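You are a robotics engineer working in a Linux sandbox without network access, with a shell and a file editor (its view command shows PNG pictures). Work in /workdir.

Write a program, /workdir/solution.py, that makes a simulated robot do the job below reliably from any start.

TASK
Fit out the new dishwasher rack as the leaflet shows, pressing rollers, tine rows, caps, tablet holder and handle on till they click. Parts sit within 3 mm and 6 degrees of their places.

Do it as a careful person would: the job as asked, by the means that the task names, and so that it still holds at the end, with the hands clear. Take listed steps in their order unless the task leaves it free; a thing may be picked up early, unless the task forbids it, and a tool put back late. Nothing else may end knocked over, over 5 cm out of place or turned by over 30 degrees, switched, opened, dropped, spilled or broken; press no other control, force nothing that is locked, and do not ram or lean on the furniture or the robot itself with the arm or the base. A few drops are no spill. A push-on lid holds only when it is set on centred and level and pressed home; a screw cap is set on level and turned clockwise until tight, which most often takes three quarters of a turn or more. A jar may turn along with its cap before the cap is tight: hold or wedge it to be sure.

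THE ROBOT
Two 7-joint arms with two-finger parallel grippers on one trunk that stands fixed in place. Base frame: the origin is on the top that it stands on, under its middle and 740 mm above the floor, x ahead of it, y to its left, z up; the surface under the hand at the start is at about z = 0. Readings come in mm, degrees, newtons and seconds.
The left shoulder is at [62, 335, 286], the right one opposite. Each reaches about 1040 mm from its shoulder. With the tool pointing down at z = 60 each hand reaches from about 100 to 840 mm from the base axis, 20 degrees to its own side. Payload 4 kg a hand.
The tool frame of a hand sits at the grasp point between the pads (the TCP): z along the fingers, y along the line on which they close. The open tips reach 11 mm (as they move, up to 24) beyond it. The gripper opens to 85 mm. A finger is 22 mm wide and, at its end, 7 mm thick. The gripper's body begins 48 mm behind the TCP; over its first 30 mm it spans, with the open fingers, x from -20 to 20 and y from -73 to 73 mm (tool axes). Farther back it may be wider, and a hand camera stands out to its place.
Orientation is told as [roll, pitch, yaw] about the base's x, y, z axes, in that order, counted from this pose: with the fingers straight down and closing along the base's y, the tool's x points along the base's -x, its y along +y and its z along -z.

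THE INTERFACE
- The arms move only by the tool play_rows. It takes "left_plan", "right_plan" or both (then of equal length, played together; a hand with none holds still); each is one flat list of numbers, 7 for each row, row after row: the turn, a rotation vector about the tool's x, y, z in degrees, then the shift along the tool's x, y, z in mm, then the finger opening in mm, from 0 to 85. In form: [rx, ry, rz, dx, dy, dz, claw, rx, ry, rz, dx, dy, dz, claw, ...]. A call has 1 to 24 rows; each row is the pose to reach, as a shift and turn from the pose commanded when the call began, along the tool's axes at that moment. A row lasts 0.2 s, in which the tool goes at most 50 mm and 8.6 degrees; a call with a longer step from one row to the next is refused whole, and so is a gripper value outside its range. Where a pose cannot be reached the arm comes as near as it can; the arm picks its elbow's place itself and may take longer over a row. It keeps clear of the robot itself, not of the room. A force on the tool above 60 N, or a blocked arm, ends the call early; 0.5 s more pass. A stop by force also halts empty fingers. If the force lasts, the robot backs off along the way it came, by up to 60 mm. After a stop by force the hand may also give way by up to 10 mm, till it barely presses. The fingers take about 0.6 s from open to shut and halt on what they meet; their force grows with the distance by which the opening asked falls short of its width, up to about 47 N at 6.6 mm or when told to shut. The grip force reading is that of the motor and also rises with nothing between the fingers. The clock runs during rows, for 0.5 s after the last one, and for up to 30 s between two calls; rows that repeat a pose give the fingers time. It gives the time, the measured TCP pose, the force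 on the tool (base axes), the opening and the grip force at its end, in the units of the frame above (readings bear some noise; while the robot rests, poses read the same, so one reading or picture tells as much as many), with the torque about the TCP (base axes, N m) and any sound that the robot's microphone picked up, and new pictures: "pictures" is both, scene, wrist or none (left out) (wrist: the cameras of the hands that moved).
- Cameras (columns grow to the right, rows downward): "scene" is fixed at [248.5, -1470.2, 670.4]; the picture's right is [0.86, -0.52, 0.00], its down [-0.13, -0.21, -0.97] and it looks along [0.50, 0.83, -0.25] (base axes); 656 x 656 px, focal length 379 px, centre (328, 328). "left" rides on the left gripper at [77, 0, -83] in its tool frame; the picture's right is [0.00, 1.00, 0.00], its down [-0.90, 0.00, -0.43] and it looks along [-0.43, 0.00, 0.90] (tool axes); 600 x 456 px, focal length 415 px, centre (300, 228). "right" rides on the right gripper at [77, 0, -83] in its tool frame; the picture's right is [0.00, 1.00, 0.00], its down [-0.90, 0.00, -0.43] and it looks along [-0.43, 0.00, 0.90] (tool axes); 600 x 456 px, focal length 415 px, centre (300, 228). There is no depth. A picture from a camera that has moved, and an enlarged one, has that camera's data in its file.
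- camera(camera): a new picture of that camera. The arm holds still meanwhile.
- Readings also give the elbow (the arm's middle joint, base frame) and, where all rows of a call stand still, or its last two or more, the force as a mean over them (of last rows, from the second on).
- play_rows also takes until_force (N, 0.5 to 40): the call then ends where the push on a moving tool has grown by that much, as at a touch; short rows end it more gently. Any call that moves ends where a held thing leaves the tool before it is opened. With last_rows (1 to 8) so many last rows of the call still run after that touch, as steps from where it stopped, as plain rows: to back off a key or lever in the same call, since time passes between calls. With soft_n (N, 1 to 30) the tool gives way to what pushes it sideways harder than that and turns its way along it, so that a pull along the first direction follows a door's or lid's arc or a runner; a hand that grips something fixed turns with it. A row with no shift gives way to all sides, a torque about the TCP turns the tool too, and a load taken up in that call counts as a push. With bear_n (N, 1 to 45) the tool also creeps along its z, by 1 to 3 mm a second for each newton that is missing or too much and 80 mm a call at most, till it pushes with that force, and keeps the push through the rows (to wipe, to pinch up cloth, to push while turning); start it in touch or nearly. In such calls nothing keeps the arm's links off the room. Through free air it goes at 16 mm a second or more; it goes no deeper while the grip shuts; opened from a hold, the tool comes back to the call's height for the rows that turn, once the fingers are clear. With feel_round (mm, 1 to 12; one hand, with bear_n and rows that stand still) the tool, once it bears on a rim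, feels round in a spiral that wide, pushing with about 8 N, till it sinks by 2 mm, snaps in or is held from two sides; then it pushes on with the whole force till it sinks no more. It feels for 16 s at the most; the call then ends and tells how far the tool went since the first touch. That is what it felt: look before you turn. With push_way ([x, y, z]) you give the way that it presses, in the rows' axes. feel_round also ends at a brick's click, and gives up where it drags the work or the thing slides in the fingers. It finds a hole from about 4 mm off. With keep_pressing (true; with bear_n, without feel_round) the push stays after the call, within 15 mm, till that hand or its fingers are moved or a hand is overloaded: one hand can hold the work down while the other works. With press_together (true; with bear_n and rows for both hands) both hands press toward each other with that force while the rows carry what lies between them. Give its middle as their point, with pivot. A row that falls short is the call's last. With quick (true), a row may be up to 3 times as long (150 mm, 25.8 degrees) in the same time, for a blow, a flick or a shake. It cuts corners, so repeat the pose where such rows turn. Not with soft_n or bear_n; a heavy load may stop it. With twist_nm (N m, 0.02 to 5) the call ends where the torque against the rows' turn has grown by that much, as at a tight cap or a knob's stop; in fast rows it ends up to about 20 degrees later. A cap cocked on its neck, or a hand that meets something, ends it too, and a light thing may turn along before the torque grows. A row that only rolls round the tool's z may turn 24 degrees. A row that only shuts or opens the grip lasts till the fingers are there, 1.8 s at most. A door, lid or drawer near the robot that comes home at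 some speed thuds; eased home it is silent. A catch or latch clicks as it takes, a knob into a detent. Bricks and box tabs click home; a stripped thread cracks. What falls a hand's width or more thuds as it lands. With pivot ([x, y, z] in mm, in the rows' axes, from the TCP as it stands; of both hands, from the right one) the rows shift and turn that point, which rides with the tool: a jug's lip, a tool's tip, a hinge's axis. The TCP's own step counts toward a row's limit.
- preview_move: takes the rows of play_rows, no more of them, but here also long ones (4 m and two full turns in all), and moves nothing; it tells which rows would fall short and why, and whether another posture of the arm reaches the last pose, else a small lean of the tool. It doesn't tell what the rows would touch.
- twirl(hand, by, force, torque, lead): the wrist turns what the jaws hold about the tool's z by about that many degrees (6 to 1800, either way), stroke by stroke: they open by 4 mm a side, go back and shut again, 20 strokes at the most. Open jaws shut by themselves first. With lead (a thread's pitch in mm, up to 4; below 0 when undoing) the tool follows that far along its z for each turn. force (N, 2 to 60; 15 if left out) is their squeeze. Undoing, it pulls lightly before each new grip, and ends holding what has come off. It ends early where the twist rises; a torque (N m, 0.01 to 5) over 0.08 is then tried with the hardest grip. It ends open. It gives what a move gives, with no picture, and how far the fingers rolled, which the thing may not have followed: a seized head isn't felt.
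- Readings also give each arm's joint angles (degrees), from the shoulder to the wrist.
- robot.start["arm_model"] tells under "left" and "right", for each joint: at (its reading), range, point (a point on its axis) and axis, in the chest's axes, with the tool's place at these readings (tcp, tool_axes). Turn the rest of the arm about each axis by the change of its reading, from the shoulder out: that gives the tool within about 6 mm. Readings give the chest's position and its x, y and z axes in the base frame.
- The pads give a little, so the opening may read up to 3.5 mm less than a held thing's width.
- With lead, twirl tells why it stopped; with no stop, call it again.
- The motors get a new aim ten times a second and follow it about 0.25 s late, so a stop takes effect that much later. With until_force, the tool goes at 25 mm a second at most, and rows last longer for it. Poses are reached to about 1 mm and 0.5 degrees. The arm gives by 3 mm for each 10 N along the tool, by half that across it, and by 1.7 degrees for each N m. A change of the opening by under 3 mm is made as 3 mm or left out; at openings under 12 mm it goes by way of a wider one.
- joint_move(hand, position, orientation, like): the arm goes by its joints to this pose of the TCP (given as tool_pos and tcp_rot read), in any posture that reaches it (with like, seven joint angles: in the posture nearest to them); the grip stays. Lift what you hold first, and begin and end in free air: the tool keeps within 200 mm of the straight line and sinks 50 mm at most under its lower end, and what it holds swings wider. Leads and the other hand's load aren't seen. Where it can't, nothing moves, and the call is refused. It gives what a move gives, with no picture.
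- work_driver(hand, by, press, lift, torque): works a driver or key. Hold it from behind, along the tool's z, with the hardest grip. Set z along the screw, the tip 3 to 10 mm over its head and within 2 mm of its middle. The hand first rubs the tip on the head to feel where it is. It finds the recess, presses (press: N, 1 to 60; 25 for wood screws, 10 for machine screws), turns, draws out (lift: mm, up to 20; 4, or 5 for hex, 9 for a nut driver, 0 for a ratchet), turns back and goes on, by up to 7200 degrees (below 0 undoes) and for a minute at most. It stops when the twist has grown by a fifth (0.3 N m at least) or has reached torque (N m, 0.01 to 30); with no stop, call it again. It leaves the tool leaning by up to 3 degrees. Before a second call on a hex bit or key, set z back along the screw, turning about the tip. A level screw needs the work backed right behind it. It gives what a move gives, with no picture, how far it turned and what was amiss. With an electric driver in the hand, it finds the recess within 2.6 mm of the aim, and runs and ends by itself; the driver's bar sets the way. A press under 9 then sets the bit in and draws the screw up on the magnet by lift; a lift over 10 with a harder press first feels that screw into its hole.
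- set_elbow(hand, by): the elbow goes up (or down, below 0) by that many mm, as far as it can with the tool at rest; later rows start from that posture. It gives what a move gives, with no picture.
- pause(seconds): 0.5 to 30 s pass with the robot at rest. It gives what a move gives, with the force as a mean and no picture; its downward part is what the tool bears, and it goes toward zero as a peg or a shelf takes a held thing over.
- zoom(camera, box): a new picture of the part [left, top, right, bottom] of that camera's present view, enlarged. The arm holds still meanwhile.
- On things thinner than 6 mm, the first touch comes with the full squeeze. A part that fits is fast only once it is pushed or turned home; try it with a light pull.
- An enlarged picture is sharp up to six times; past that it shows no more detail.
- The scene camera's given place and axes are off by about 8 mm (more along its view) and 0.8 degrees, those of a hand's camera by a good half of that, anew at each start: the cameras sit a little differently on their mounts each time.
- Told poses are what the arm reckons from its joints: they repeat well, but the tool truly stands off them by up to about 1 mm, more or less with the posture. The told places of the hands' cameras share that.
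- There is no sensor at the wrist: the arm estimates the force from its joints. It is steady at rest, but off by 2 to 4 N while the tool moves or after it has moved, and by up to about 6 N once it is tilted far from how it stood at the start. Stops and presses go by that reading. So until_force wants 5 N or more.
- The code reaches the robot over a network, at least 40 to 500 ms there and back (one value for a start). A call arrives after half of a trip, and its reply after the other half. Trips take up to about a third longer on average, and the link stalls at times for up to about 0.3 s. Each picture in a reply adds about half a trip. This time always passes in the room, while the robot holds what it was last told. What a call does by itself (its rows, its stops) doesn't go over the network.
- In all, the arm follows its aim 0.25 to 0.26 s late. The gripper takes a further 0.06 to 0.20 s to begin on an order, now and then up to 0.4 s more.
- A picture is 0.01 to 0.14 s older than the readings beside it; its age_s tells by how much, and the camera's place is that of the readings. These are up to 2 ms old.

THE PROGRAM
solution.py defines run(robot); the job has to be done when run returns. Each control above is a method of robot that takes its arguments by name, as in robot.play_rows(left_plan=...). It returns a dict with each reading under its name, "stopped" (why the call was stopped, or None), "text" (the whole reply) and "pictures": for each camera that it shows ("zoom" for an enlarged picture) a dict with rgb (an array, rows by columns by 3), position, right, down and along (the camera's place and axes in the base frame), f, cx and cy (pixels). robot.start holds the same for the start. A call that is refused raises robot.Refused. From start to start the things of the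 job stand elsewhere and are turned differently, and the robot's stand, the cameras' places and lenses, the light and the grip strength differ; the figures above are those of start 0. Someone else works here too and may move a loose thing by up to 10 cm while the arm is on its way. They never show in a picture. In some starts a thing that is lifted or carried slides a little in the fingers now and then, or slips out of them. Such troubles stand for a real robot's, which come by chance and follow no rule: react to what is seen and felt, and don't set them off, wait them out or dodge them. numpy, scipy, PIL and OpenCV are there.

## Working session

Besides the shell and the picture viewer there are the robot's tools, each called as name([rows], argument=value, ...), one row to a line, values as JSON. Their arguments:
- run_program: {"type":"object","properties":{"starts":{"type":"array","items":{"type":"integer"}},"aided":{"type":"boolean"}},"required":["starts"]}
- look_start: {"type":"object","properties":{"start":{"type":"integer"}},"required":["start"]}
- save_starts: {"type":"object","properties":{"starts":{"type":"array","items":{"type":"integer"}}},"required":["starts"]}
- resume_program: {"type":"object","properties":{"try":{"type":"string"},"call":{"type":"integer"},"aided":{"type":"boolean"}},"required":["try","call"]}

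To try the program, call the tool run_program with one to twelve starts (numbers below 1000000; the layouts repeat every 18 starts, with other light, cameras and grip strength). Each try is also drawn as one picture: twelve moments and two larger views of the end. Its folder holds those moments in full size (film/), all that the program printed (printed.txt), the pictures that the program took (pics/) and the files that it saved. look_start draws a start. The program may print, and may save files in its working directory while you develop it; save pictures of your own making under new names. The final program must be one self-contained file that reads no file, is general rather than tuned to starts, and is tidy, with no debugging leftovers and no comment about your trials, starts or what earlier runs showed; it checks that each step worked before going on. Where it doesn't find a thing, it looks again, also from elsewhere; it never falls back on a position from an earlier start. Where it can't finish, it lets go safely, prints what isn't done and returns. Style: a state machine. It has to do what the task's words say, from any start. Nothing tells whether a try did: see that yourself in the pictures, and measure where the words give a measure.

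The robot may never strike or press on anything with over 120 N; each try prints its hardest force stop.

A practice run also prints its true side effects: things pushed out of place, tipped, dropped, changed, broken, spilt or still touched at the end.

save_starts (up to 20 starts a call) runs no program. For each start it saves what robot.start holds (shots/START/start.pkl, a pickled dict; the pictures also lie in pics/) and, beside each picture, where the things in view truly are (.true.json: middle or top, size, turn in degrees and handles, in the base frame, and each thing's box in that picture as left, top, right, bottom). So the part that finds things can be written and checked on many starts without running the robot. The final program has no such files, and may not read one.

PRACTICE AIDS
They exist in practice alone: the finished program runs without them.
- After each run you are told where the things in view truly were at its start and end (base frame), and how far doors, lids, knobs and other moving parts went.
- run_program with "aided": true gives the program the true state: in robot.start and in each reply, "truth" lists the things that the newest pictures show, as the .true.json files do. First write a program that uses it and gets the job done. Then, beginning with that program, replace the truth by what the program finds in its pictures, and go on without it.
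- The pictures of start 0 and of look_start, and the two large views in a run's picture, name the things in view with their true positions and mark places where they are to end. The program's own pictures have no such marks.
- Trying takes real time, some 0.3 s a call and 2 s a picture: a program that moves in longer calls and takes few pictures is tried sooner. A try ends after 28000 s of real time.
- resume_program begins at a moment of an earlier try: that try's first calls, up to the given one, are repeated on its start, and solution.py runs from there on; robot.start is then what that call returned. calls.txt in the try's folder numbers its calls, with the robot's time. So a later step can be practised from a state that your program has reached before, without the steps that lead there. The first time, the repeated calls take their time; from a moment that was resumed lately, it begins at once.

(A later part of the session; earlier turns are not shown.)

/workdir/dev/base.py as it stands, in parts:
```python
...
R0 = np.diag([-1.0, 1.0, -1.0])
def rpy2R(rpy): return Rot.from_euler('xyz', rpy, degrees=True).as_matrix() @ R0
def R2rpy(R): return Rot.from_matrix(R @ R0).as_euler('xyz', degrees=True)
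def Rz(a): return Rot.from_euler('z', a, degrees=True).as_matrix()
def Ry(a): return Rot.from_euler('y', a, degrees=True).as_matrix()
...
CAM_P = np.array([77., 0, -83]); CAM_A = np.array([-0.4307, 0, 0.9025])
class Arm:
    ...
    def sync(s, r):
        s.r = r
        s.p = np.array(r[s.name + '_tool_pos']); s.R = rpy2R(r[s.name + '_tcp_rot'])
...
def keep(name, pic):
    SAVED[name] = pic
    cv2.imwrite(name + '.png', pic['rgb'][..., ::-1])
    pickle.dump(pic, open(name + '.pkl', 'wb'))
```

run_program(starts=[0], aided=true)

```text
start 0: the program ran to its end; ended at 8 s after 16 calls; force stops 0; side effects: none; picture: runs/004_start0/film.png
truly, at the start (base frame, mm): wire rack frame middle [461.0, 394.0, 44.0], turned 46.0 degrees; cutlery holder middle [663.0, 529.0, 35.0], turned 45.0 degrees; cutlery divider middle [722.0, 589.0, 45.0], turned 45.0 degrees; tine row middle [371.0, -10.0, 30.0], turned 45.0 degrees; tine row middle [334.0, 26.0, 30.0], turned 45.0 degrees; tine row middle [298.0, 63.0, 30.0], turned 45.0 degrees; tine row middle [260.0, 126.0, 12.0], turned -124.0 degrees; rack handle middle [167.0, 130.0, 13.0], turned -143.0 degrees; roller clip middle [764.0, 410.0, 21.0], turned 45.0 degrees; roller clip middle [802.0, 449.0, 21.0], turned 45.0 degrees; roller clip middle [841.0, 488.0, 21.0], turned 45.0 degrees; roller clip middle [945.0, 568.0, 9.0], turned -127.0 degrees; prong cap middle [435.0, 118.0, 11.0], turned 173.0 degrees; prong cap middle [298.0, 260.0, 11.0], turned -29.0 degrees; prong cap middle [447.0, 68.0, 11.0], turned -172.0 degrees; prong cap middle [522.0, 96.0, 7.0], turned -4.0 degrees
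truly, at the end (base frame, mm): wire rack frame middle [461.0, 394.0, 44.0], turned 46.0 degrees; cutlery holder middle [663.0, 529.0, 35.0], turned 45.0 degrees; cutlery divider middle [722.0, 589.0, 45.0], turned 45.0 degrees; tine row middle [371.0, -10.0, 30.0], turned 45.0 degrees; tine row middle [334.0, 26.0, 30.0], turned 45.0 degrees; tine row middle [298.0, 63.0, 30.0], turned 45.0 degrees; tine row middle [260.0, 126.0, 12.0], turned -124.0 degrees; rack handle middle [167.0, 130.0, 13.0], turned -143.0 degrees; roller clip middle [764.0, 410.0, 21.0], turned 45.0 degrees; roller clip middle [802.0, 449.0, 21.0], turned 45.0 degrees; roller clip middle [841.0, 488.0, 21.0], turned 45.0 degrees; roller clip middle [945.0, 568.0, 9.0], turned -127.0 degrees; prong cap middle [435.0, 118.0, 11.0], turned 173.0 degrees; prong cap middle [298.0, 260.0, 11.0], turned -29.0 degrees; prong cap middle [447.0, 68.0, 11.0], turned -172.0 degrees; prong cap middle [522.0, 96.0, 7.0], turned -4.0 degrees
e: 0.0
left_joint angles: [-32.1, 51.5, 39.3, 13.1, -33.9, 118.0, -155.8]
left_elbow: [336.9, 511.9, 545.1]
right_tool_pos: [459.3, 144.4, 369.6]
right_tcp_rot: [0.2, -0.1, 40.5]
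right_wrist_force: [0.8, 1.8, 0.9]
right_torque: [-0.32, 0.06, -0.03]
right_finger_gap: 85.2
right_grip_force: 0.0
right_joint angles: [49.4, 55.0, -6.0, 6.4, 5.3, 118.6, 170.3]
right_elbow: [288.0, -71.9, 528.1]
right hand out of reach, approached as far as the arm can: row 6 (row 6: joint 6 at its end (1 is at the shoulder); short by 17.0 mm and 4.0 degrees)
right joints allow a turn about the tool's z of: [350.0, 0.0]
chest position: [0.1, -0.0, 285.7]
chest axes: [[1.0, 0.0, 0.0], [0.0, 1.0, 0.0], [0.0, 0.0, 1.0]]
short 216.74400270857438 t: 6.3
left_tool_pos: [550.1, 693.5, 379.3]
left_tcp_rot: [0.2, 0.0, 17.4]
left_wrist_force: [-1.0, 0.1, -0.5]
left_torque: [-0.27, -0.02, 0.13]
left_finger_gap: 85.2
left_grip_force: 0.0
left_joint angles: [-32.1, 51.5, 39.3, 13.1, -33.9, 118.0, -155.8]
left_elbow: [336.9, 511.9, 545.1]
right_tool_pos: [464.0, 165.9, 366.1]
right_tcp_rot: [2.1, -3.5, 49.0]
right_wrist_force: [1.3, 0.9, 0.2]
right_torque: [-0.19, 0.15, -0.01]
right_finger_gap: 85.2
right_grip_force: 0.1
right_joint angles: [47.3, 55.3, -34.9, 9.0, 29.9, 113.5, 175.1]
right_elbow: [298.1, -82.0, 528.1]
right hand out of reach, approached as far as the arm can: row 2 (row 2: joint 7 at its end (1 is at the shoulder); short by 15.0 mm and 7.0 degrees)
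right joints allow a turn about the tool's z of: [350.0, 0.0]
chest position: [0.1, -0.0, 285.7]
chest axes: [[1.0, 0.0, 0.0], [0.0, 1.0, 0.0], [0.0, 0.0, 1.0]]
t: 6.3
left_tool_pos: [550.1, 693.5, 379.3]
left_tcp_rot: [0.2, 0.0, 17.4]
left_wrist_force: [-1.0, 0.1, -0.5]
left_torque: [-0.27, -0.02, 0.13]
left_finger_gap: 85.2
left_grip_force: 0.0
left_joint angles: [-32.1, 51.5, 39.3, 13.1, -33.9, 118.0, -155.8]
left_elbow: [336.9, 511.9, 545.1]
right_tool_pos: [464.0, 165.9, 366.1]
right_tcp_rot: [2.1, -3.5, 49.0]
right_wrist_force: [1.3, 0.9, 0.2]
right_torque: [-0.19, 0.15, -0.01]
right_finger_gap: 85.2
right_grip_force: 0.1
right_joint angles: [47.3, 55.3, -34.9, 9.0, 29.9, 113.5, 175.1]
right_elbow: [298.1, -82.0, 528.1]
right hand out of reach, approached as far as the arm can: row 2 (row 2: joint 7 at its end (1 is at the shoulder); short by 15.0 mm and 7.0 degrees)
right joints allow a turn about the tool's z of: [350.0, 0.0]
chest position: [0.1, -0.0, 285.7]
chest axes: [[1.0, 0.0, 0.0], [0.0, 1.0, 0.0], [0.0, 0.0, 1.0]]
```

```bash
cd /workdir && cat >> dev/base.py <<'EOF'

class Kin:
    def __init__(s, start, name):
        m = start['arm_model'][name]
        C = np.array(start['chest axes']).T; c = np.array(start['chest position'])
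        s.q0 = np.array(m['at']); s.lim = np.array(m['range'])
        s.pt = np.array(m['point']) @ C.T + c; s.ax = np.array(m['axis']) @ C.T
        s.ax /= np.linalg.norm(s.ax, axis=1)[:, None]
        s.p0 = C @ np.array(m['tcp']) + c; s.R0 = C @ np.array(m['tool_axes']).T
        u, _, v = np.linalg.svd(s.R0); s.R0 = u @ v
    def fk(s, q):
        R = np.eye(3); t = np.zeros(3); P = []; A = []
        Rs = Rot.from_rotvec(s.ax * np.radians(np.array(q) - s.q0)[:, None]).as_matrix()
        for i in range(7):
            P.append(R @ s.pt[i] + t); A.append(R @ s.ax[i])
            t = t + R @ (s.pt[i] - Rs[i] @ s.pt[i]); R = R @ Rs[i]
        return R @ s.p0 + t, R @ s.R0, np.array(P), np.array(A)
    def ik(s, p, R, q, it=60):
        q = np.array(q, float)
        for _ in range(it):
            pc, Rc, P, A = s.fk(q)
            e = np.r_[p - pc, 300 * Rot.from_matrix(R @ Rc.T).as_rotvec()]
            if np.linalg.norm(e) < .1: return q, True
            J = np.vstack([np.cross(A, pc - P).T, 300 * A.T])
            dq = np.degrees(J.T @ np.linalg.solve(J @ J.T + 100 * np.eye(6), e))
            dq *= min(1, 20 / np.abs(dq).max())
            q = np.clip(q + dq, s.lim[:, 0] + 3, s.lim[:, 1] - 3)
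        return q, False
EOF
cat > dev/t1.py <<'EOF'
exec(open('/workdir/dev/base.py').read())
np.set_printoptions(precision=2,suppress=True,linewidth=150)
d=pickle.load(open('/workdir/shots/0/start.pkl','rb'))
for n in ('left','right'):
    k=Kin(d,n)
    p,R,P,A=k.fk(np.zeros(7)); print(p,R,P,A,sep='\n')
k=Kin(d,'right')
print(k.fk([47.3, 55.3, -34.9, 9.0, 29.9, 113.5, 175.1])[0],R2rpy(k.fk([47.3, 55.3, -34.9, 9.0, 29.9, 113.5, 175.1])[1]))
k=Kin(d,'left')
print(k.fk([-32.1, 51.5, 39.3, 13.1, -33.9, 118.0, -155.8])[0],R2rpy(k.fk([-32.1, 51.5, 39.3, 13.1, -33.9, 118.0, -155.8])[1]))
for s in range(18):
    d=pickle.load(open(f'/workdir/shots/{s}/start.pkl','rb'))
    k=Kin(d,'left'); p,R,P,A=k.fk(np.zeros(7)); print(p,P[1],P[3],P[5])
EOF
python3 dev/t1.py
```

```text
[  59.99  328.6  1330.37]
[[-1.  0. -0.]
 [-0. -1. -0.]
 [-0. -0.  1.]]
[[  59.97  330.02  157.4 ]
 [  59.96  335.44  285.7 ]
 [  59.94  341.77  496.13]
 [  59.94  335.35  706.5 ]
 [  59.94  329.02  914.9 ]
 [  59.96  328.85 1020.87]
 [  59.98  328.62 1188.27]]
[[ 0.  0. -1.]
 [-0.  1.  0.]
 [-0. -0.  1.]
 [-0.  1.  0.]
 [-0. -0.  1.]
 [-0.  1.  0.]
 [-0. -0.  1.]]
[  60.22 -328.63 1330.38]
[[-1.  0. -0.]
 [-0. -1.  0.]
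 [-0.  0.  1.]]
[[  60.23 -329.98  157.4 ]
 [  60.28 -335.37  285.7 ]
 [  60.23 -341.7   496.08]
 [  60.24 -335.35  706.5 ]
 [  60.22 -329.01  914.86]
 [  60.25 -328.83 1020.88]
 [  60.28 -328.64 1188.28]]
[[ 0.  0.  1.]
 [-0.  1.  0.]
 [ 0.  0. -1.]
 [-0.  1.  0.]
 [ 0.  0. -1.]
 [-0.  1. -0.]
 [ 0. -0. -1.]]
[464.41 166.08 366.15] [ 2.1  -3.53 48.99]
[549.52 693.75 379.3 ] [ 0.18  0.11 17.38]
[  59.99  328.6  1330.37] [ 59.96 335.44 285.7 ] [ 59.94 335.35 706.5 ] [  59.96  328.85 1020.87]
[  59.96  328.5  1330.43] [ 59.89 335.41 285.7 ] [ 59.86 335.33 706.52] [  59.93  328.84 1020.93]
[  60.18  328.6  1330.48] [ 60.07 335.31 285.9 ] [ 60.08 335.23 706.66] [  60.09  328.7  1020.98]
[  60.36  328.51 1330.54] [ 60.16 335.26 285.9 ] [ 60.22 335.26 706.7 ] [  60.23  328.74 1021.04]
[  59.94  328.72 1330.52] [ 60.09 335.51 285.8 ] [ 60.03 335.46 706.6 ] [  60.04  328.89 1021.02]
[  60.11  328.5  1330.7 ] [ 59.96 335.25 286.  ] [ 60.   335.3  706.83] [  60.1   328.75 1021.2 ]
[  59.88  328.82 1330.39] [ 60.   335.43 285.8 ] [ 59.97 335.47 706.54] [  59.99  328.9  1020.89]
[  60.12  328.8  1330.3 ] [ 60.15 335.51 285.6 ] [ 60.18 335.47 706.45] [  60.19  328.93 1020.8 ]
[  59.84  328.69 1330.42] [ 60.09 335.47 285.8 ] [ 60.04 335.56 706.61] [  60.01  328.92 1020.92]
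[  59.9   328.43 1330.28] [ 59.87 335.16 285.6 ] [ 59.87 335.21 706.43] [  59.99  328.66 1020.78]
[  59.99  328.92 1330.21] [ 60.03 335.48 285.6 ] [ 60.04 335.55 706.4 ] [  60.03  329.02 1020.71]
[  60.12  328.83 1330.55] [ 60.04 335.5  285.9 ] [ 60.1  335.51 706.71] [  60.15  328.99 1021.05]
[  59.89  328.71 1330.38] [ 59.84 335.37 285.7 ] [ 59.88 335.37 706.53] [  59.95  328.87 1020.88]
[  60.17  328.77 1330.35] [ 60.01 335.51 285.7 ] [ 59.98 335.49 706.49] [  60.06  328.99 1020.85]
[  59.84  328.78 1330.55] [ 59.91 335.5  285.9 ] [ 59.85 335.54 706.72] [  59.92  328.93 1021.05]
[  59.85  329.01 1330.2 ] [ 59.88 335.65 285.6 ] [ 59.92 335.61 706.35] [  59.87  329.1  1020.7 ]
[  59.91  328.57 1330.23] [ 59.91 335.43 285.6 ] [ 59.9  335.35 706.36] [  59.87  328.81 1020.73]
[  59.91  328.51 1330.32] [ 59.89 335.31 285.7 ] [ 59.91 335.28 706.5 ] [  59.89  328.77 1020.82]
```

```bash
cd /workdir && cat >> dev/base.py <<'EOF'

def natural(k, name, p, R):
    sg = 1 if name == 'right' else -1
    w = np.array(p) - R[:, 2] * 309.5 - k.pt[0]
    az = math.degrees(math.atan2(w[1], w[0]))
    best = None
    for j7 in (-120, 0, 120):
        q, ok = k.ik(np.array(p, float), R, [sg * az, 30, 0, 70, 0, 70, j7])
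        if ok:
            c = abs(q[2]) + abs(q[4])
            if best is None or c < best[0]: best = (c, q)
    return None if best is None else best[1]
def jmove(A, p, R):
    k = Kin(A.robot.start, A.name)
    q = natural(k, A.name, p, R)
    if q is None: print('no IK', p); return None
    try:
        r = A.robot.joint_move(hand=A.name, position=[float(x) for x in p], orientation=[float(x) for x in R2rpy(R)], like=[float(x) for x in q])
    except A.robot.Refused as e:
        print('refused', p, e); return None
    A.sync(r); print('jm', np.round(p), np.round(q), r[A.name + '_joint angles'], r['t'], r['stopped'])
    return r
def lookpose(target, dist, yaw, tilt):
    R = Rz(yaw) @ Ry(-(tilt - 25.5)) @ R0
    cp = np.array(target, float) - R @ CAM_A * dist
    return cp - R @ CAM_P, R
EOF
cat > dev/e1.py <<'EOF'
def run(robot):
    L = Arm(robot, 'left'); R = Arm(robot, 'right')
    jmove(L, [620, 620, 350], Rz(-90)@R0)
    r=jmove(R, *lookpose([300, 540, 130], 440, 125, 60))
    print(r['text'])
    keep('leaf', robot.camera(camera='right')['pictures']['right'])
    for i in range(4):
        for j in range(3):
            z = robot.zoom(camera='right', box=[60+i*115, 20+j*100, 60+i*115+150, 20+j*100+114])
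            keep('leafz%d%d'%(i,j), z['pictures']['zoom'])
EOF
cat dev/base.py dev/e1.py > solution.py
```

```text
(no output)
```

run_program(starts=[0])

```text
start 0: the program crashed; ended at 0 s after 0 calls; force stops 0; side effects: none; picture: runs/005_start0/film.png
truly, at the start (base frame, mm): wire rack frame middle [461.0, 394.0, 44.0], turned 46.0 degrees; cutlery holder middle [663.0, 529.0, 35.0], turned 45.0 degrees; cutlery divider middle [722.0, 589.0, 45.0], turned 45.0 degrees; tine row middle [371.0, -10.0, 30.0], turned 45.0 degrees; tine row middle [334.0, 26.0, 30.0], turned 45.0 degrees; tine row middle [298.0, 63.0, 30.0], turned 45.0 degrees; tine row middle [260.0, 126.0, 12.0], turned -124.0 degrees; rack handle middle [167.0, 130.0, 13.0], turned -143.0 degrees; roller clip middle [764.0, 410.0, 21.0], turned 45.0 degrees; roller clip middle [802.0, 449.0, 21.0], turned 45.0 degrees; roller clip middle [841.0, 488.0, 21.0], turned 45.0 degrees; roller clip middle [945.0, 568.0, 9.0], turned -127.0 degrees; prong cap middle [435.0, 118.0, 11.0], turned 173.0 degrees; prong cap middle [298.0, 260.0, 11.0], turned -29.0 degrees; prong cap middle [447.0, 68.0, 11.0], turned -172.0 degrees; prong cap middle [522.0, 96.0, 7.0], turned -4.0 degrees
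truly, at the end (base frame, mm): wire rack frame middle [461.0, 394.0, 44.0], turned 46.0 degrees; cutlery holder middle [663.0, 529.0, 35.0], turned 45.0 degrees; cutlery divider middle [722.0, 589.0, 45.0], turned 45.0 degrees; tine row middle [371.0, -10.0, 30.0], turned 45.0 degrees; tine row middle [334.0, 26.0, 30.0], turned 45.0 degrees; tine row middle [298.0, 63.0, 30.0], turned 45.0 degrees; tine row middle [260.0, 126.0, 12.0], turned -124.0 degrees; rack handle middle [167.0, 130.0, 13.0], turned -143.0 degrees; roller clip middle [764.0, 410.0, 21.0], turned 45.0 degrees; roller clip middle [802.0, 449.0, 21.0], turned 45.0 degrees; roller clip middle [841.0, 488.0, 21.0], turned 45.0 degrees; roller clip middle [945.0, 568.0, 9.0], turned -127.0 degrees; prong cap middle [435.0, 118.0, 11.0], turned 173.0 degrees; prong cap middle [298.0, 260.0, 11.0], turned -29.0 degrees; prong cap middle [447.0, 68.0, 11.0], turned -172.0 degrees; prong cap middle [522.0, 96.0, 7.0], turned -4.0 degrees
no IK [620, 620, 350]
no IK [455.22641065 318.31371103 325.13280294]
Traceback (most recent call last):
  File "solution.py", line 104, in run
    print(r['text'])
          ~^^^^^^^^
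TypeError: 'NoneType' object is not subscriptable
```

```bash
cd /workdir && cat > dev/e1.py <<'EOF'
def run(robot):
    L = Arm(robot, 'left'); R = Arm(robot, 'right')
    jmove(R, [450, -330, 300], Rz(-90)@R0)
    jmove(L, [520, 330, 330], Rz(-120)@R0)
    r=jmove(L, *lookpose([300, 540, 130], 400, 135, 55))
    keep('leaf', robot.camera(camera='left')['pictures']['left'])
    for i in range(4):
        for j in range(3):
            z = robot.zoom(camera='left', box=[60+i*115, 20+j*100, 60+i*115+150, 20+j*100+114])
            keep('leafz%d%d'%(i,j), z['pictures']['zoom'])
EOF
cat dev/base.py dev/e1.py > solution.py; cat >> dev/t1.py <<'EOF'
print(natural(Kin(d,'left'),'left',*lookpose([300, 540, 130], 400, 135, 55)),lookpose([300, 540, 130], 400, 135, 55))
print(natural(Kin(d,'left'),'left',[520, 330, 330], Rz(-120)@R0))
print(natural(Kin(d,'right'),'right',[450, -330, 300], Rz(-90)@R0))
EOF
python3 dev/t1.py | tail -6
```

```text
[  59.91  328.51 1330.32] [ 59.89 335.31 285.7 ] [ 59.91 335.28 706.5 ] [  59.89  328.77 1020.82]
[  3.49  28.23  -4.    73.27  19.82 102.1   37.71] (array([455.44, 384.56, 325.04]), array([[ 0.62, -0.71, -0.35],
       [-0.62, -0.71,  0.35],
       [-0.49,  0.  , -0.87]]))
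[  8.64  20.61  13.25  77.05  -4.67  82.86 -55.63]
[ 4.72 11.97  6.08 94.26 -1.31 73.83 91.6 ]
```

run_program(starts=[0], aided=true)

```text
start 0: the program ran to its end; ended at 16 s after 16 calls; force stops 0; side effects: none; picture: runs/006_start0/film.png
truly, at the start (base frame, mm): wire rack frame middle [461.0, 394.0, 44.0], turned 46.0 degrees; cutlery holder middle [663.0, 529.0, 35.0], turned 45.0 degrees; cutlery divider middle [722.0, 589.0, 45.0], turned 45.0 degrees; tine row middle [371.0, -10.0, 30.0], turned 45.0 degrees; tine row middle [334.0, 26.0, 30.0], turned 45.0 degrees; tine row middle [298.0, 63.0, 30.0], turned 45.0 degrees; tine row middle [260.0, 126.0, 12.0], turned -124.0 degrees; rack handle middle [167.0, 130.0, 13.0], turned -143.0 degrees; roller clip middle [764.0, 410.0, 21.0], turned 45.0 degrees; roller clip middle [802.0, 449.0, 21.0], turned 45.0 degrees; roller clip middle [841.0, 488.0, 21.0], turned 45.0 degrees; roller clip middle [945.0, 568.0, 9.0], turned -127.0 degrees; prong cap middle [435.0, 118.0, 11.0], turned 173.0 degrees; prong cap middle [298.0, 260.0, 11.0], turned -29.0 degrees; prong cap middle [447.0, 68.0, 11.0], turned -172.0 degrees; prong cap middle [522.0, 96.0, 7.0], turned -4.0 degrees
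truly, at the end (base frame, mm): wire rack frame middle [461.0, 394.0, 44.0], turned 46.0 degrees; cutlery holder middle [663.0, 529.0, 35.0], turned 45.0 degrees; cutlery divider middle [722.0, 589.0, 45.0], turned 45.0 degrees; tine row middle [371.0, -10.0, 30.0], turned 45.0 degrees; tine row middle [334.0, 26.0, 30.0], turned 45.0 degrees; tine row middle [298.0, 63.0, 30.0], turned 45.0 degrees; tine row middle [260.0, 126.0, 12.0], turned -124.0 degrees; rack handle middle [167.0, 130.0, 13.0], turned -143.0 degrees; roller clip middle [764.0, 410.0, 21.0], turned 45.0 degrees; roller clip middle [802.0, 449.0, 21.0], turned 45.0 degrees; roller clip middle [841.0, 488.0, 21.0], turned 45.0 degrees; roller clip middle [945.0, 568.0, 9.0], turned -127.0 degrees; leaflet middle [282.0, 568.0, 133.0], turned 45.0 degrees
jm [ 450 -330  300] [ 5. 12.  6. 94. -1. 74. 92.] [4.0, 12.1, 5.5, 94.1, -1.4, 74.0, 91.7] 2.9 None
jm [520 330 330] [  9.  21.  13.  77.  -5.  83. -56.] [8.8, 20.7, 13.4, 76.9, -4.7, 83.0, -55.6] 8.2 None
jm [455. 385. 325.] [  4.  28.  -4.  73.  20. 102.  38.] [2.8, 28.2, -5.0, 73.3, 20.0, 102.2, 37.1] 13.6 None
```

```bash
cd /workdir && python3 -c "
import cv2,numpy as np
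a=cv2.imread('runs/006_start0/leaf.png'); cv2.imwrite('/tmp/a.png',cv2.resize(a[::-1,::-1],None,fx=2,fy=2,interpolation=cv2.INTER_CUBIC))"
```

```text
(no output)
```

View /tmp/a.png

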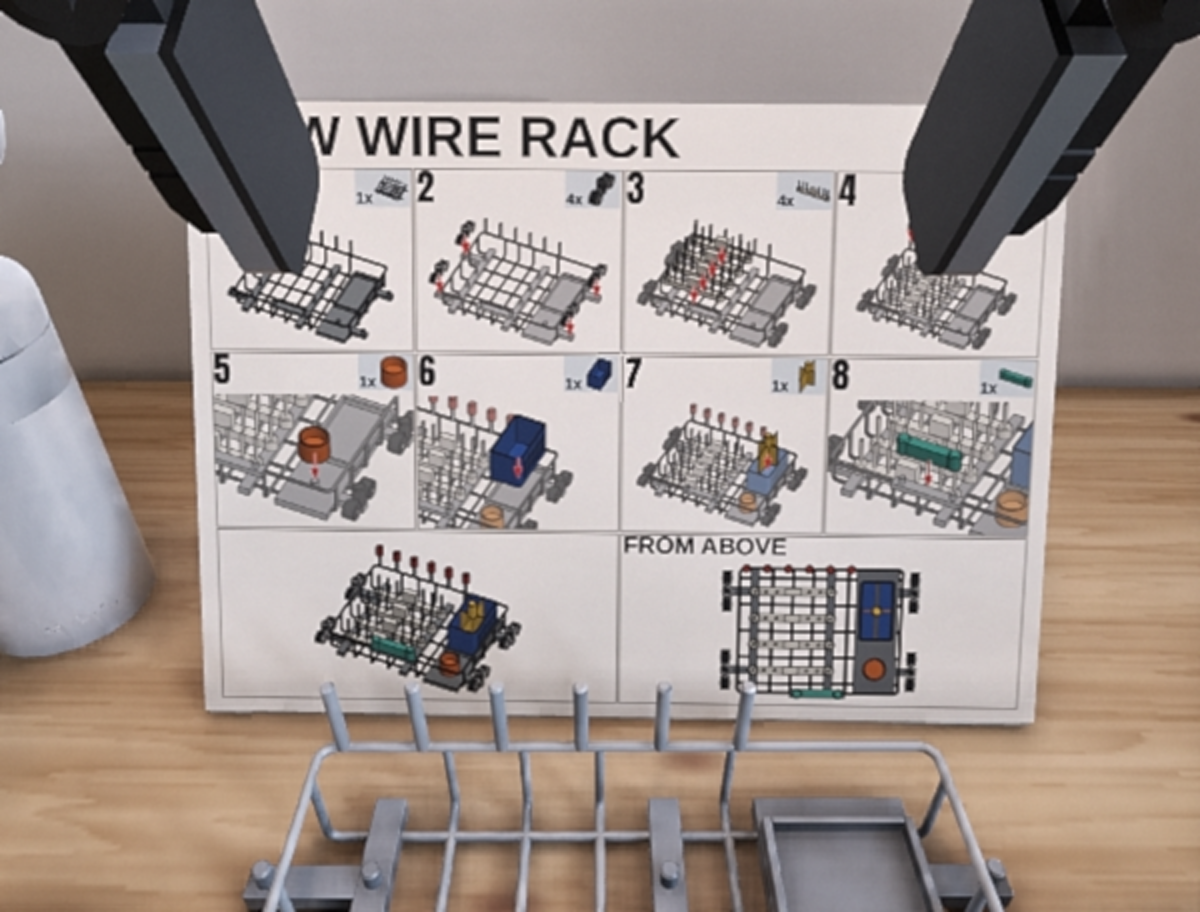

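```bash
cd /workdir && cat > dev/e1.py <<'EOF'
def run(robot):
    L = Arm(robot, 'left'); R = Arm(robot, 'right')
    jmove(R, [450, -330, 300], Rz(-90)@R0)
    jmove(L, [520, 330, 330], Rz(-120)@R0)
    r=jmove(L, *lookpose([290, 560, 170], 380, 135, 62))
    keep('leaf', robot.camera(camera='left')['pictures']['left'])
    for i in range(4):
        for j in range(3):
            b=[65+i*108, 60+j*92, 65+i*108+125, 60+j*92+95]
            z = robot.zoom(camera='left', box=b)
            keep('leafz%d%d'%(i,j), z['pictures']['zoom'])
EOF
cat dev/base.py dev/e1.py > solution.py
```

```text
(no output)
```

run_program(starts=[0,5], aided=true)

```text
start 0: the program ran to its end; ended at 16 s after 16 calls; force stops 0; side effects: none; picture: runs/007_start0/film.png
truly, at the start (base frame, mm): wire rack frame middle [461.0, 394.0, 44.0], turned 46.0 degrees; cutlery holder middle [663.0, 529.0, 35.0], turned 45.0 degrees; cutlery divider middle [722.0, 589.0, 45.0], turned 45.0 degrees; tine row middle [371.0, -10.0, 30.0], turned 45.0 degrees; tine row middle [334.0, 26.0, 30.0], turned 45.0 degrees; tine row middle [298.0, 63.0, 30.0], turned 45.0 degrees; tine row middle [260.0, 126.0, 12.0], turned -124.0 degrees; rack handle middle [167.0, 130.0, 13.0], turned -143.0 degrees; roller clip middle [764.0, 410.0, 21.0], turned 45.0 degrees; roller clip middle [802.0, 449.0, 21.0], turned 45.0 degrees; roller clip middle [841.0, 488.0, 21.0], turned 45.0 degrees; roller clip middle [945.0, 568.0, 9.0], turned -127.0 degrees; prong cap middle [435.0, 118.0, 11.0], turned 173.0 degrees; prong cap middle [298.0, 260.0, 11.0], turned -29.0 degrees; prong cap middle [447.0, 68.0, 11.0], turned -172.0 degrees; prong cap middle [522.0, 96.0, 7.0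], turned -4.0 degrees
truly, at the end (base frame, mm): wire rack frame middle [461.0, 394.0, 44.0], turned 46.0 degrees; cutlery holder middle [663.0, 529.0, 35.0], turned 45.0 degrees; cutlery divider middle [722.0, 589.0, 45.0], turned 45.0 degrees; tine row middle [371.0, -10.0, 30.0], turned 45.0 degrees; tine row middle [334.0, 26.0, 30.0], turned 45.0 degrees; tine row middle [298.0, 63.0, 30.0], turned 45.0 degrees; tine row middle [260.0, 126.0, 12.0], turned -124.0 degrees; rack handle middle [167.0, 130.0, 13.0], turned -143.0 degrees; roller clip middle [764.0, 410.0, 21.0], turned 45.0 degrees; roller clip middle [802.0, 449.0, 21.0], turned 45.0 degrees; roller clip middle [841.0, 488.0, 21.0], turned 45.0 degrees; roller clip middle [945.0, 568.0, 9.0], turned -127.0 degrees; leaflet middle [282.0, 568.0, 133.0], turned 45.0 degrees
jm [ 450 -330  300] [ 5. 12.  6. 94. -1. 74. 92.] [4.4, 11.8, 5.6, 94.5, -1.0, 73.6, 91.4] 2.8 None
jm [520 330 330] [  9.  21.  13.  77.  -5.  83. -56.] [9.1, 20.6, 14.0, 77.1, -4.9, 82.9, -55.5] 8.0 None
jm [449. 401. 327.] [  5.  31.  -3.  72.  24. 106.  38.] [3.9, 31.1, -4.0, 71.8, 24.0, 106.6, 37.9] 13.5 None

start 5: the program ran to its end; ended at 17 s after 16 calls; force stops 0; side effects: none; picture: runs/007_start5/film.png
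truly, at the start (base frame, mm): wire rack frame middle [499.0, 370.0, 44.0], turned -60.0 degrees; cutlery holder middle [650.0, 544.0, 35.0], turned 43.0 degrees; cutlery divider middle [711.0, 602.0, 45.0], turned 43.0 degrees; tine row middle [371.0, -10.0, 30.0], turned 45.0 degrees; tine row middle [334.0, 26.0, 30.0], turned 45.0 degrees; tine row middle [298.0, 63.0, 30.0], turned 45.0 degrees; tine row middle [230.0, 134.0, 13.0], turned 170.0 degrees; rack handle middle [143.0, 198.0, 9.0], turned -133.0 degrees; roller clip middle [747.0, 422.0, 21.0], turned 43.0 degrees; roller clip middle [787.0, 460.0, 21.0], turned 43.0 degrees; roller clip middle [827.0, 498.0, 21.0], turned 43.0 degrees; roller clip middle [896.0, 538.0, 13.0], turned -150.0 degrees; prong cap middle [385.0, 180.0, 11.0], turned 134.0 degrees; prong cap middle [474.0, 134.0, 7.0], turned -41.0 degrees; prong cap middle [424.0, 79.0, 11.0], turned -17.0 degrees; prong cap middle [312.0, 219.0, 11.0], turned 50.0 degrees
truly, at the end (base frame, mm): wire rack frame middle [499.0, 370.0, 44.0], turned -60.0 degrees; cutlery holder middle [650.0, 544.0, 35.0], turned 43.0 degrees; cutlery divider middle [711.0, 602.0, 45.0], turned 43.0 degrees; tine row middle [371.0, -10.0, 30.0], turned 45.0 degrees; tine row middle [334.0, 26.0, 30.0], turned 45.0 degrees; tine row middle [298.0, 63.0, 30.0], turned 45.0 degrees; tine row middle [230.0, 134.0, 13.0], turned 170.0 degrees; rack handle middle [143.0, 198.0, 9.0], turned -133.0 degrees; roller clip middle [747.0, 422.0, 21.0], turned 43.0 degrees; roller clip middle [787.0, 460.0, 21.0], turned 43.0 degrees; roller clip middle [827.0, 498.0, 21.0], turned 43.0 degrees; roller clip middle [896.0, 538.0, 13.0], turned -150.0 degrees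; leaflet middle [263.0, 574.0, 133.0], turned 47.0 degrees
jm [ 450 -330  300] [ 5. 12.  6. 94. -1. 74. 92.] [4.2, 11.9, 5.7, 94.4, -1.5, 73.8, 91.8] 2.9 None
jm [520 330 330] [  9.  21.  13.  77.  -5.  83. -56.] [7.9, 20.7, 12.0, 76.9, -4.2, 82.9, -55.9] 7.7 None
jm [449. 401. 327.] [  5.  31.  -3.  72.  24. 106.  38.] [4.3, 31.2, -3.4, 71.7, 23.7, 106.6, 37.9] 13.3 None
```

```bash
cd /workdir && python3 -c "
import cv2,numpy as np
for s in (0,5):
  rows=[np.hstack([cv2.imread(f'runs/007_start{s}/leafz{i}{j}.png')[::-1,::-1] for i in (3,2,1,0)]) for j in (2,1,0)]
  a=np.vstack(rows); cv2.imwrite(f'/tmp/a{s}.png',cv2.resize(a,None,fx=.75,fy=.75,interpolation=cv2.INTER_AREA))"
```

```text
(no output)
```

View /tmp/a0.png

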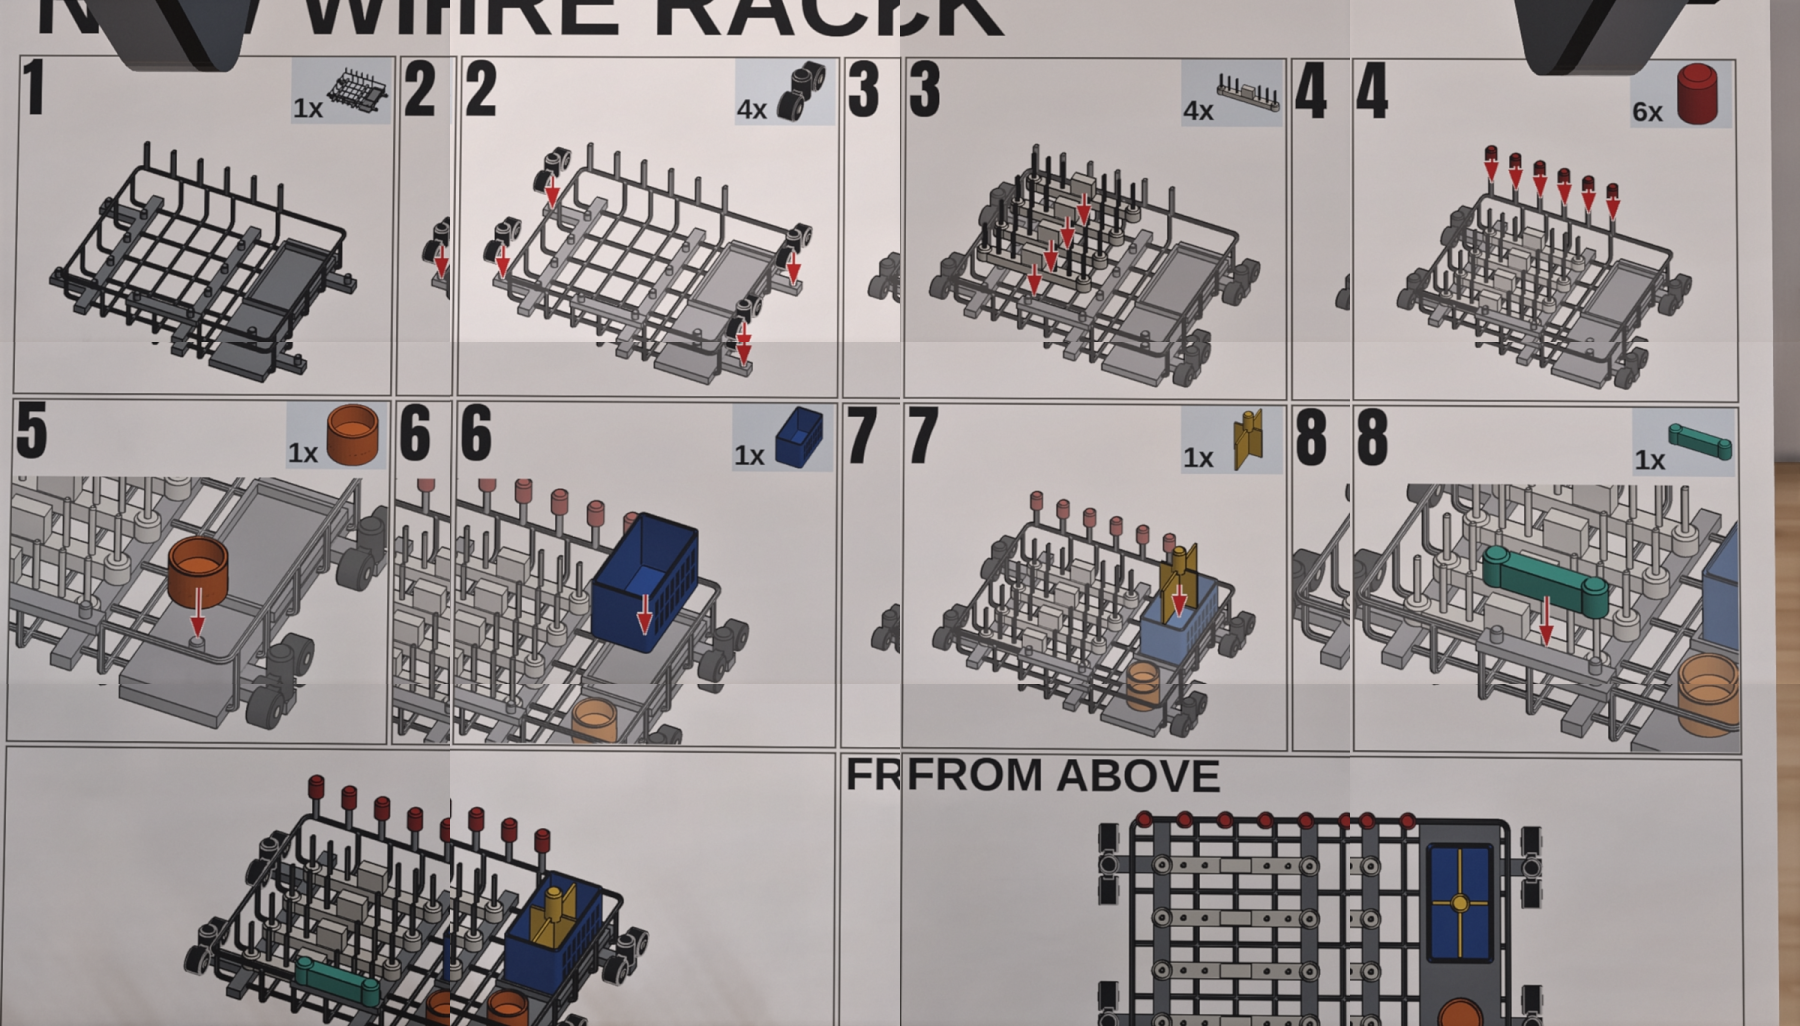

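View /workdir/runs/007_start5/leaf.png

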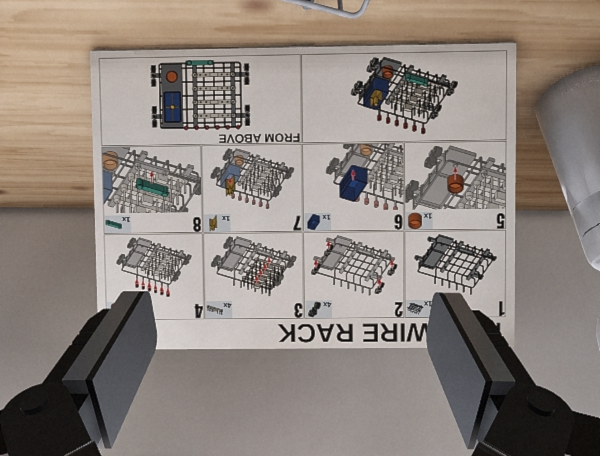

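```bash
cd /workdir && cat >> dev/base.py <<'EOF'
def tiles(robot, cam, n, box=(0,0,600,456)):
    """n x n zoomed tiles glued to one picture"""
    w=(box[2]-box[0])//n; h=(box[3]-box[1])//n
    rows=[]
    for j in range(n):
        row=[]
        for i in range(n):
            z=robot.zoom(camera=cam, box=[box[0]+i*w,box[1]+j*h,box[0]+i*w+w,box[1]+j*h+h])['pictures']['zoom']
            if i==0 and j==0: first=dict(z)
            row.append(z['rgb'])
        rows.append(np.hstack(row))
    first['rgb']=np.vstack(rows)
    return first
def keepr(name, pic, A):
    pic=dict(pic); pic['tool']=(np.array(A.r[A.name+'_tool_pos']), rpy2R(A.r[A.name+'_tcp_rot'])); pic['hand']=A.name
    keep(name,pic)
EOF
cat > dev/e1.py <<'EOF'
def run(robot):
    L = Arm(robot, 'left'); R = Arm(robot, 'right')
    jmove(R, [450, -330, 300], Rz(-90)@R0)
    n=0
    for tgt,d,yaw,tilt in [([461,394,20],400,-45,0),([461,394,20],370,-45,35),([461,394,20],370,-135,35),([461,394,20],400,-135,0),([461,394,20],370,135,35),([461,394,20],370,45,35),
         ([800,520,20],330,45,40),([740,600,20],250,-45,30),([780,430,20],220,-20,35),([780,430,20],250,100,45)]:
        p,Rr=lookpose(tgt,d,yaw,tilt)
        p=p+Rr@np.array([-.9,0,-.43])*d*.12
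        if jmove(L,p,Rr):
            keepr('v%d'%n,tiles(robot,'left',2),L)
        n+=1
    jmove(L,[520,560,330],Rz(-90)@R0)
    for tgt,d,yaw,tilt in [([330,90,20],380,135,20),([300,60,20],250,135,45),([300,60,20],270,-135,20),([200,130,20],220,-135,30),([420,100,10],200,135,30)]:
        p,Rr=lookpose(tgt,d,yaw,tilt)
        p=p+Rr@np.array([-.9,0,-.43])*d*.12
        if jmove(R,p,Rr):
            keepr('v%d'%n,tiles(robot,'right',2),R)
        n+=1
EOF
cat dev/base.py dev/e1.py > solution.py; cat > dev/t1.py <<'EOF'
exec(open('/workdir/dev/base.py').read())
np.set_printoptions(precision=0,suppress=True,linewidth=150)
s=pickle.load(open('/workdir/shots/0/start.pkl','rb'))
for h,l in (('left',[([461,394,20],400,-45,0),([461,394,20],370,-45,35),([461,394,20],370,-135,35),([461,394,20],400,-135,0),([461,394,20],370,135,35),([461,394,20],370,45,35),
         ([800,520,20],330,45,40),([740,600,20],250,-45,30),([780,430,20],220,-20,35),([780,430,20],250,100,45)]),('right',[([330,90,20],380,135,20),([300,60,20],250,135,45),([300,60,20],270,-135,20),([200,130,20],220,-135,30),([420,100,10],200,135,30)])):
    for tgt,d,yaw,tilt in l:
        p,Rr=lookpose(tgt,d,yaw,tilt)
        p=p+Rr@np.array([-.9,0,-.43])*d*.12
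        print(p,natural(Kin(s,h),h,p,Rr))
EOF
python3 dev/t1.py
```

```text
[519. 336. 312.] [  14.   36.   11.   61.   10.  103. -139.]
[400. 455. 279.] [ -34.    7.   -7.  105.   -9.   65. -104.]
[522. 455. 279.] [-15.  31.   5.  71.  -7.  87. -24.]
[403. 336. 312.] [ 16.  -4.  -3. 115.  26.  60. -76.]
[522. 333. 279.] [-1. 28. -8. 76. 10. 84. 37.]
[400. 333. 279.] [  6.   2.  -0. 111.   8.  62. 125.]
[739. 459. 237.] [ -7.  49.  -1.  47.  10.  74. 140.]
[729. 611. 175.] None
[766. 435. 146.] [  -9.   59.    5.   41.   -9.   72. -146.]
[790. 375. 165.] None
[343.  77. 303.] [  57.   27.   -2.   72.    6.   82. -105.]
[339.  21. 165.] [ 26.  30. -18.  99. -13.  53. -78.]
[295.  55. 195.] [ 62.  22.   3. 101.   0.  51. -14.]
[203. 133. 147.] [ 74.  35.   5.  88.  -5.  61. -23.]
[417. 103. 118.] [ 44.  44.  -7.  77.   1.  58. -95.]
```

```bash
cd /workdir && sed -i 's/(\[740,600,20\],250,-45,30)/([700,620,20],250,20,40)/; s/(\[780,430,20\],250,100,45)/([780,450,20],230,60,55)/' dev/e1.py && cat dev/base.py dev/e1.py > solution.py
```

```text
(no output)
```

run_program(starts=[0], aided=true)

```text
start 0: the program ran to its end; ended at 106 s after 77 calls; force stops 0; side effects: none; picture: runs/008_start0/film.png
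truly, at the start (base frame, mm): wire rack frame middle [461.0, 394.0, 44.0], turned 46.0 degrees; cutlery holder middle [663.0, 529.0, 35.0], turned 45.0 degrees; cutlery divider middle [722.0, 589.0, 45.0], turned 45.0 degrees; tine row middle [371.0, -10.0, 30.0], turned 45.0 degrees; tine row middle [334.0, 26.0, 30.0], turned 45.0 degrees; tine row middle [298.0, 63.0, 30.0], turned 45.0 degrees; tine row middle [260.0, 126.0, 12.0], turned -124.0 degrees; rack handle middle [167.0, 130.0, 13.0], turned -143.0 degrees; roller clip middle [764.0, 410.0, 21.0], turned 45.0 degrees; roller clip middle [802.0, 449.0, 21.0], turned 45.0 degrees; roller clip middle [841.0, 488.0, 21.0], turned 45.0 degrees; roller clip middle [945.0, 568.0, 9.0], turned -127.0 degrees; prong cap middle [435.0, 118.0, 11.0], turned 173.0 degrees; prong cap middle [298.0, 260.0, 11.0], turned -29.0 degrees; prong cap middle [447.0, 68.0, 11.0], turned -172.0 degrees; prong cap middle [522.0, 96.0, 7.0], turned -4.0 degrees
truly, at the end (base frame, mm): wire rack frame middle [461.0, 394.0, 44.0], turned 46.0 degrees; cutlery holder middle [663.0, 529.0, 35.0], turned 45.0 degrees; cutlery divider middle [722.0, 589.0, 45.0], turned 45.0 degrees; tine row middle [371.0, -10.0, 30.0], turned 45.0 degrees; tine row middle [334.0, 26.0, 30.0], turned 45.0 degrees; tine row middle [298.0, 63.0, 30.0], turned 45.0 degrees; tine row middle [260.0, 126.0, 12.0], turned -124.0 degrees; rack handle middle [167.0, 130.0, 13.0], turned -143.0 degrees; roller clip middle [764.0, 410.0, 21.0], turned 45.0 degrees; roller clip middle [802.0, 449.0, 21.0], turned 45.0 degrees; roller clip middle [841.0, 488.0, 21.0], turned 45.0 degrees; roller clip middle [945.0, 568.0, 9.0], turned -127.0 degrees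; prong cap middle [435.0, 118.0, 11.0], turned 173.0 degrees; prong cap middle [298.0, 260.0, 11.0], turned -29.0 degrees; prong cap middle [447.0, 68.0, 11.0], turned -172.0 degrees; prong cap middle [522.0, 96.0, 7.0], turned -4.0 degrees
jm [ 450 -330  300] [ 5. 12.  6. 94. -1. 74. 92.] [4.2, 11.8, 5.4, 94.6, -1.1, 73.4, 91.2] 2.8 None
jm [519. 336. 312.] [  14.   36.   11.   61.   10.  103. -139.] [14.2, 36.1, 10.9, 60.5, 10.2, 103.4, -138.6] 5.8 None
jm [400. 455. 279.] [ -34.    7.   -7.  105.   -9.   65. -104.] [-31.2, 7.4, -3.5, 104.8, -9.5, 65.3, -103.4] 9.4 None
jm [522. 455. 279.] [-15.  31.   5.  71.  -7.  87. -24.] [-15.5, 30.8, 4.6, 70.7, -6.4, 87.2, -24.7] 15.0 None
jm [403. 336. 312.] [ 16.  -4.  -3. 115.  26.  60. -76.] [12.9, -3.8, -6.1, 115.2, 26.5, 59.4, -75.9] 19.0 None
jm [522. 333. 279.] [-1. 28. -8. 76. 10. 84. 37.] [-1.3, 27.8, -8.2, 76.2, 9.8, 83.7, 37.1] 26.1 None
jm [400. 333. 279.] [  6.   2.  -0. 111.   8.  62. 125.] [0.1, 2.3, -5.8, 110.5, 8.3, 61.4, 125.3] 32.0 None
jm [739. 459. 237.] [ -7.  49.  -1.  47.  10.  74. 140.] [-6.6, 48.8, 1.0, 46.0, 8.3, 74.2, 140.8] 36.3 None
jm [660. 605. 170.] [ -20.   44.   11.   69.  -12.   54. -167.] [-19.3, 43.9, 12.0, 68.9, -12.4, 53.8, -166.6] 53.1 None
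jm [766. 435. 146.] [  -9.   59.    5.   41.   -9.   72. -146.] [-9.4, 58.6, 4.0, 41.3, -8.8, 72.2, -146.4] 55.8 None
jm [748. 394. 140.] [ 13.  52.  15.  64.  19.  53. 105.] [11.6, 52.2, 11.8, 63.4, 21.3, 54.1, 103.9] 69.8 None
jm [520 560 330] [-34.  29. -13.  64.   6.  87. -68.] [-32.5, 29.2, -10.5, 63.8, 5.0, 87.6, -66.8] 79.9 None
jm [343.  77. 303.] [  57.   27.   -2.   72.    6.   82. -105.] [57.8, 27.1, -0.8, 72.0, 5.7, 82.2, -104.1] 90.5 None
jm [339.  21. 165.] [ 26.  30. -18.  99. -13.  53. -78.] [26.6, 30.3, -16.7, 99.5, -13.9, 53.3, -77.8] 93.4 None
jm [295.  55. 195.] [ 62.  22.   3. 101.   0.  51. -14.] [60.1, 22.2, 1.1, 101.0, 1.0, 51.4, -14.8] 98.2 None
jm [203. 133. 147.] [ 74.  35.   5.  88.  -5.  61. -23.] [73.5, 35.2, 3.2, 88.3, -4.3, 60.5, -23.3] 100.3 None
jm [417. 103. 118.] [ 44.  44.  -7.  77.   1.  58. -95.] [44.7, 44.0, -5.9, 77.5, -0.3, 58.4, -93.8] 105.3 None
```

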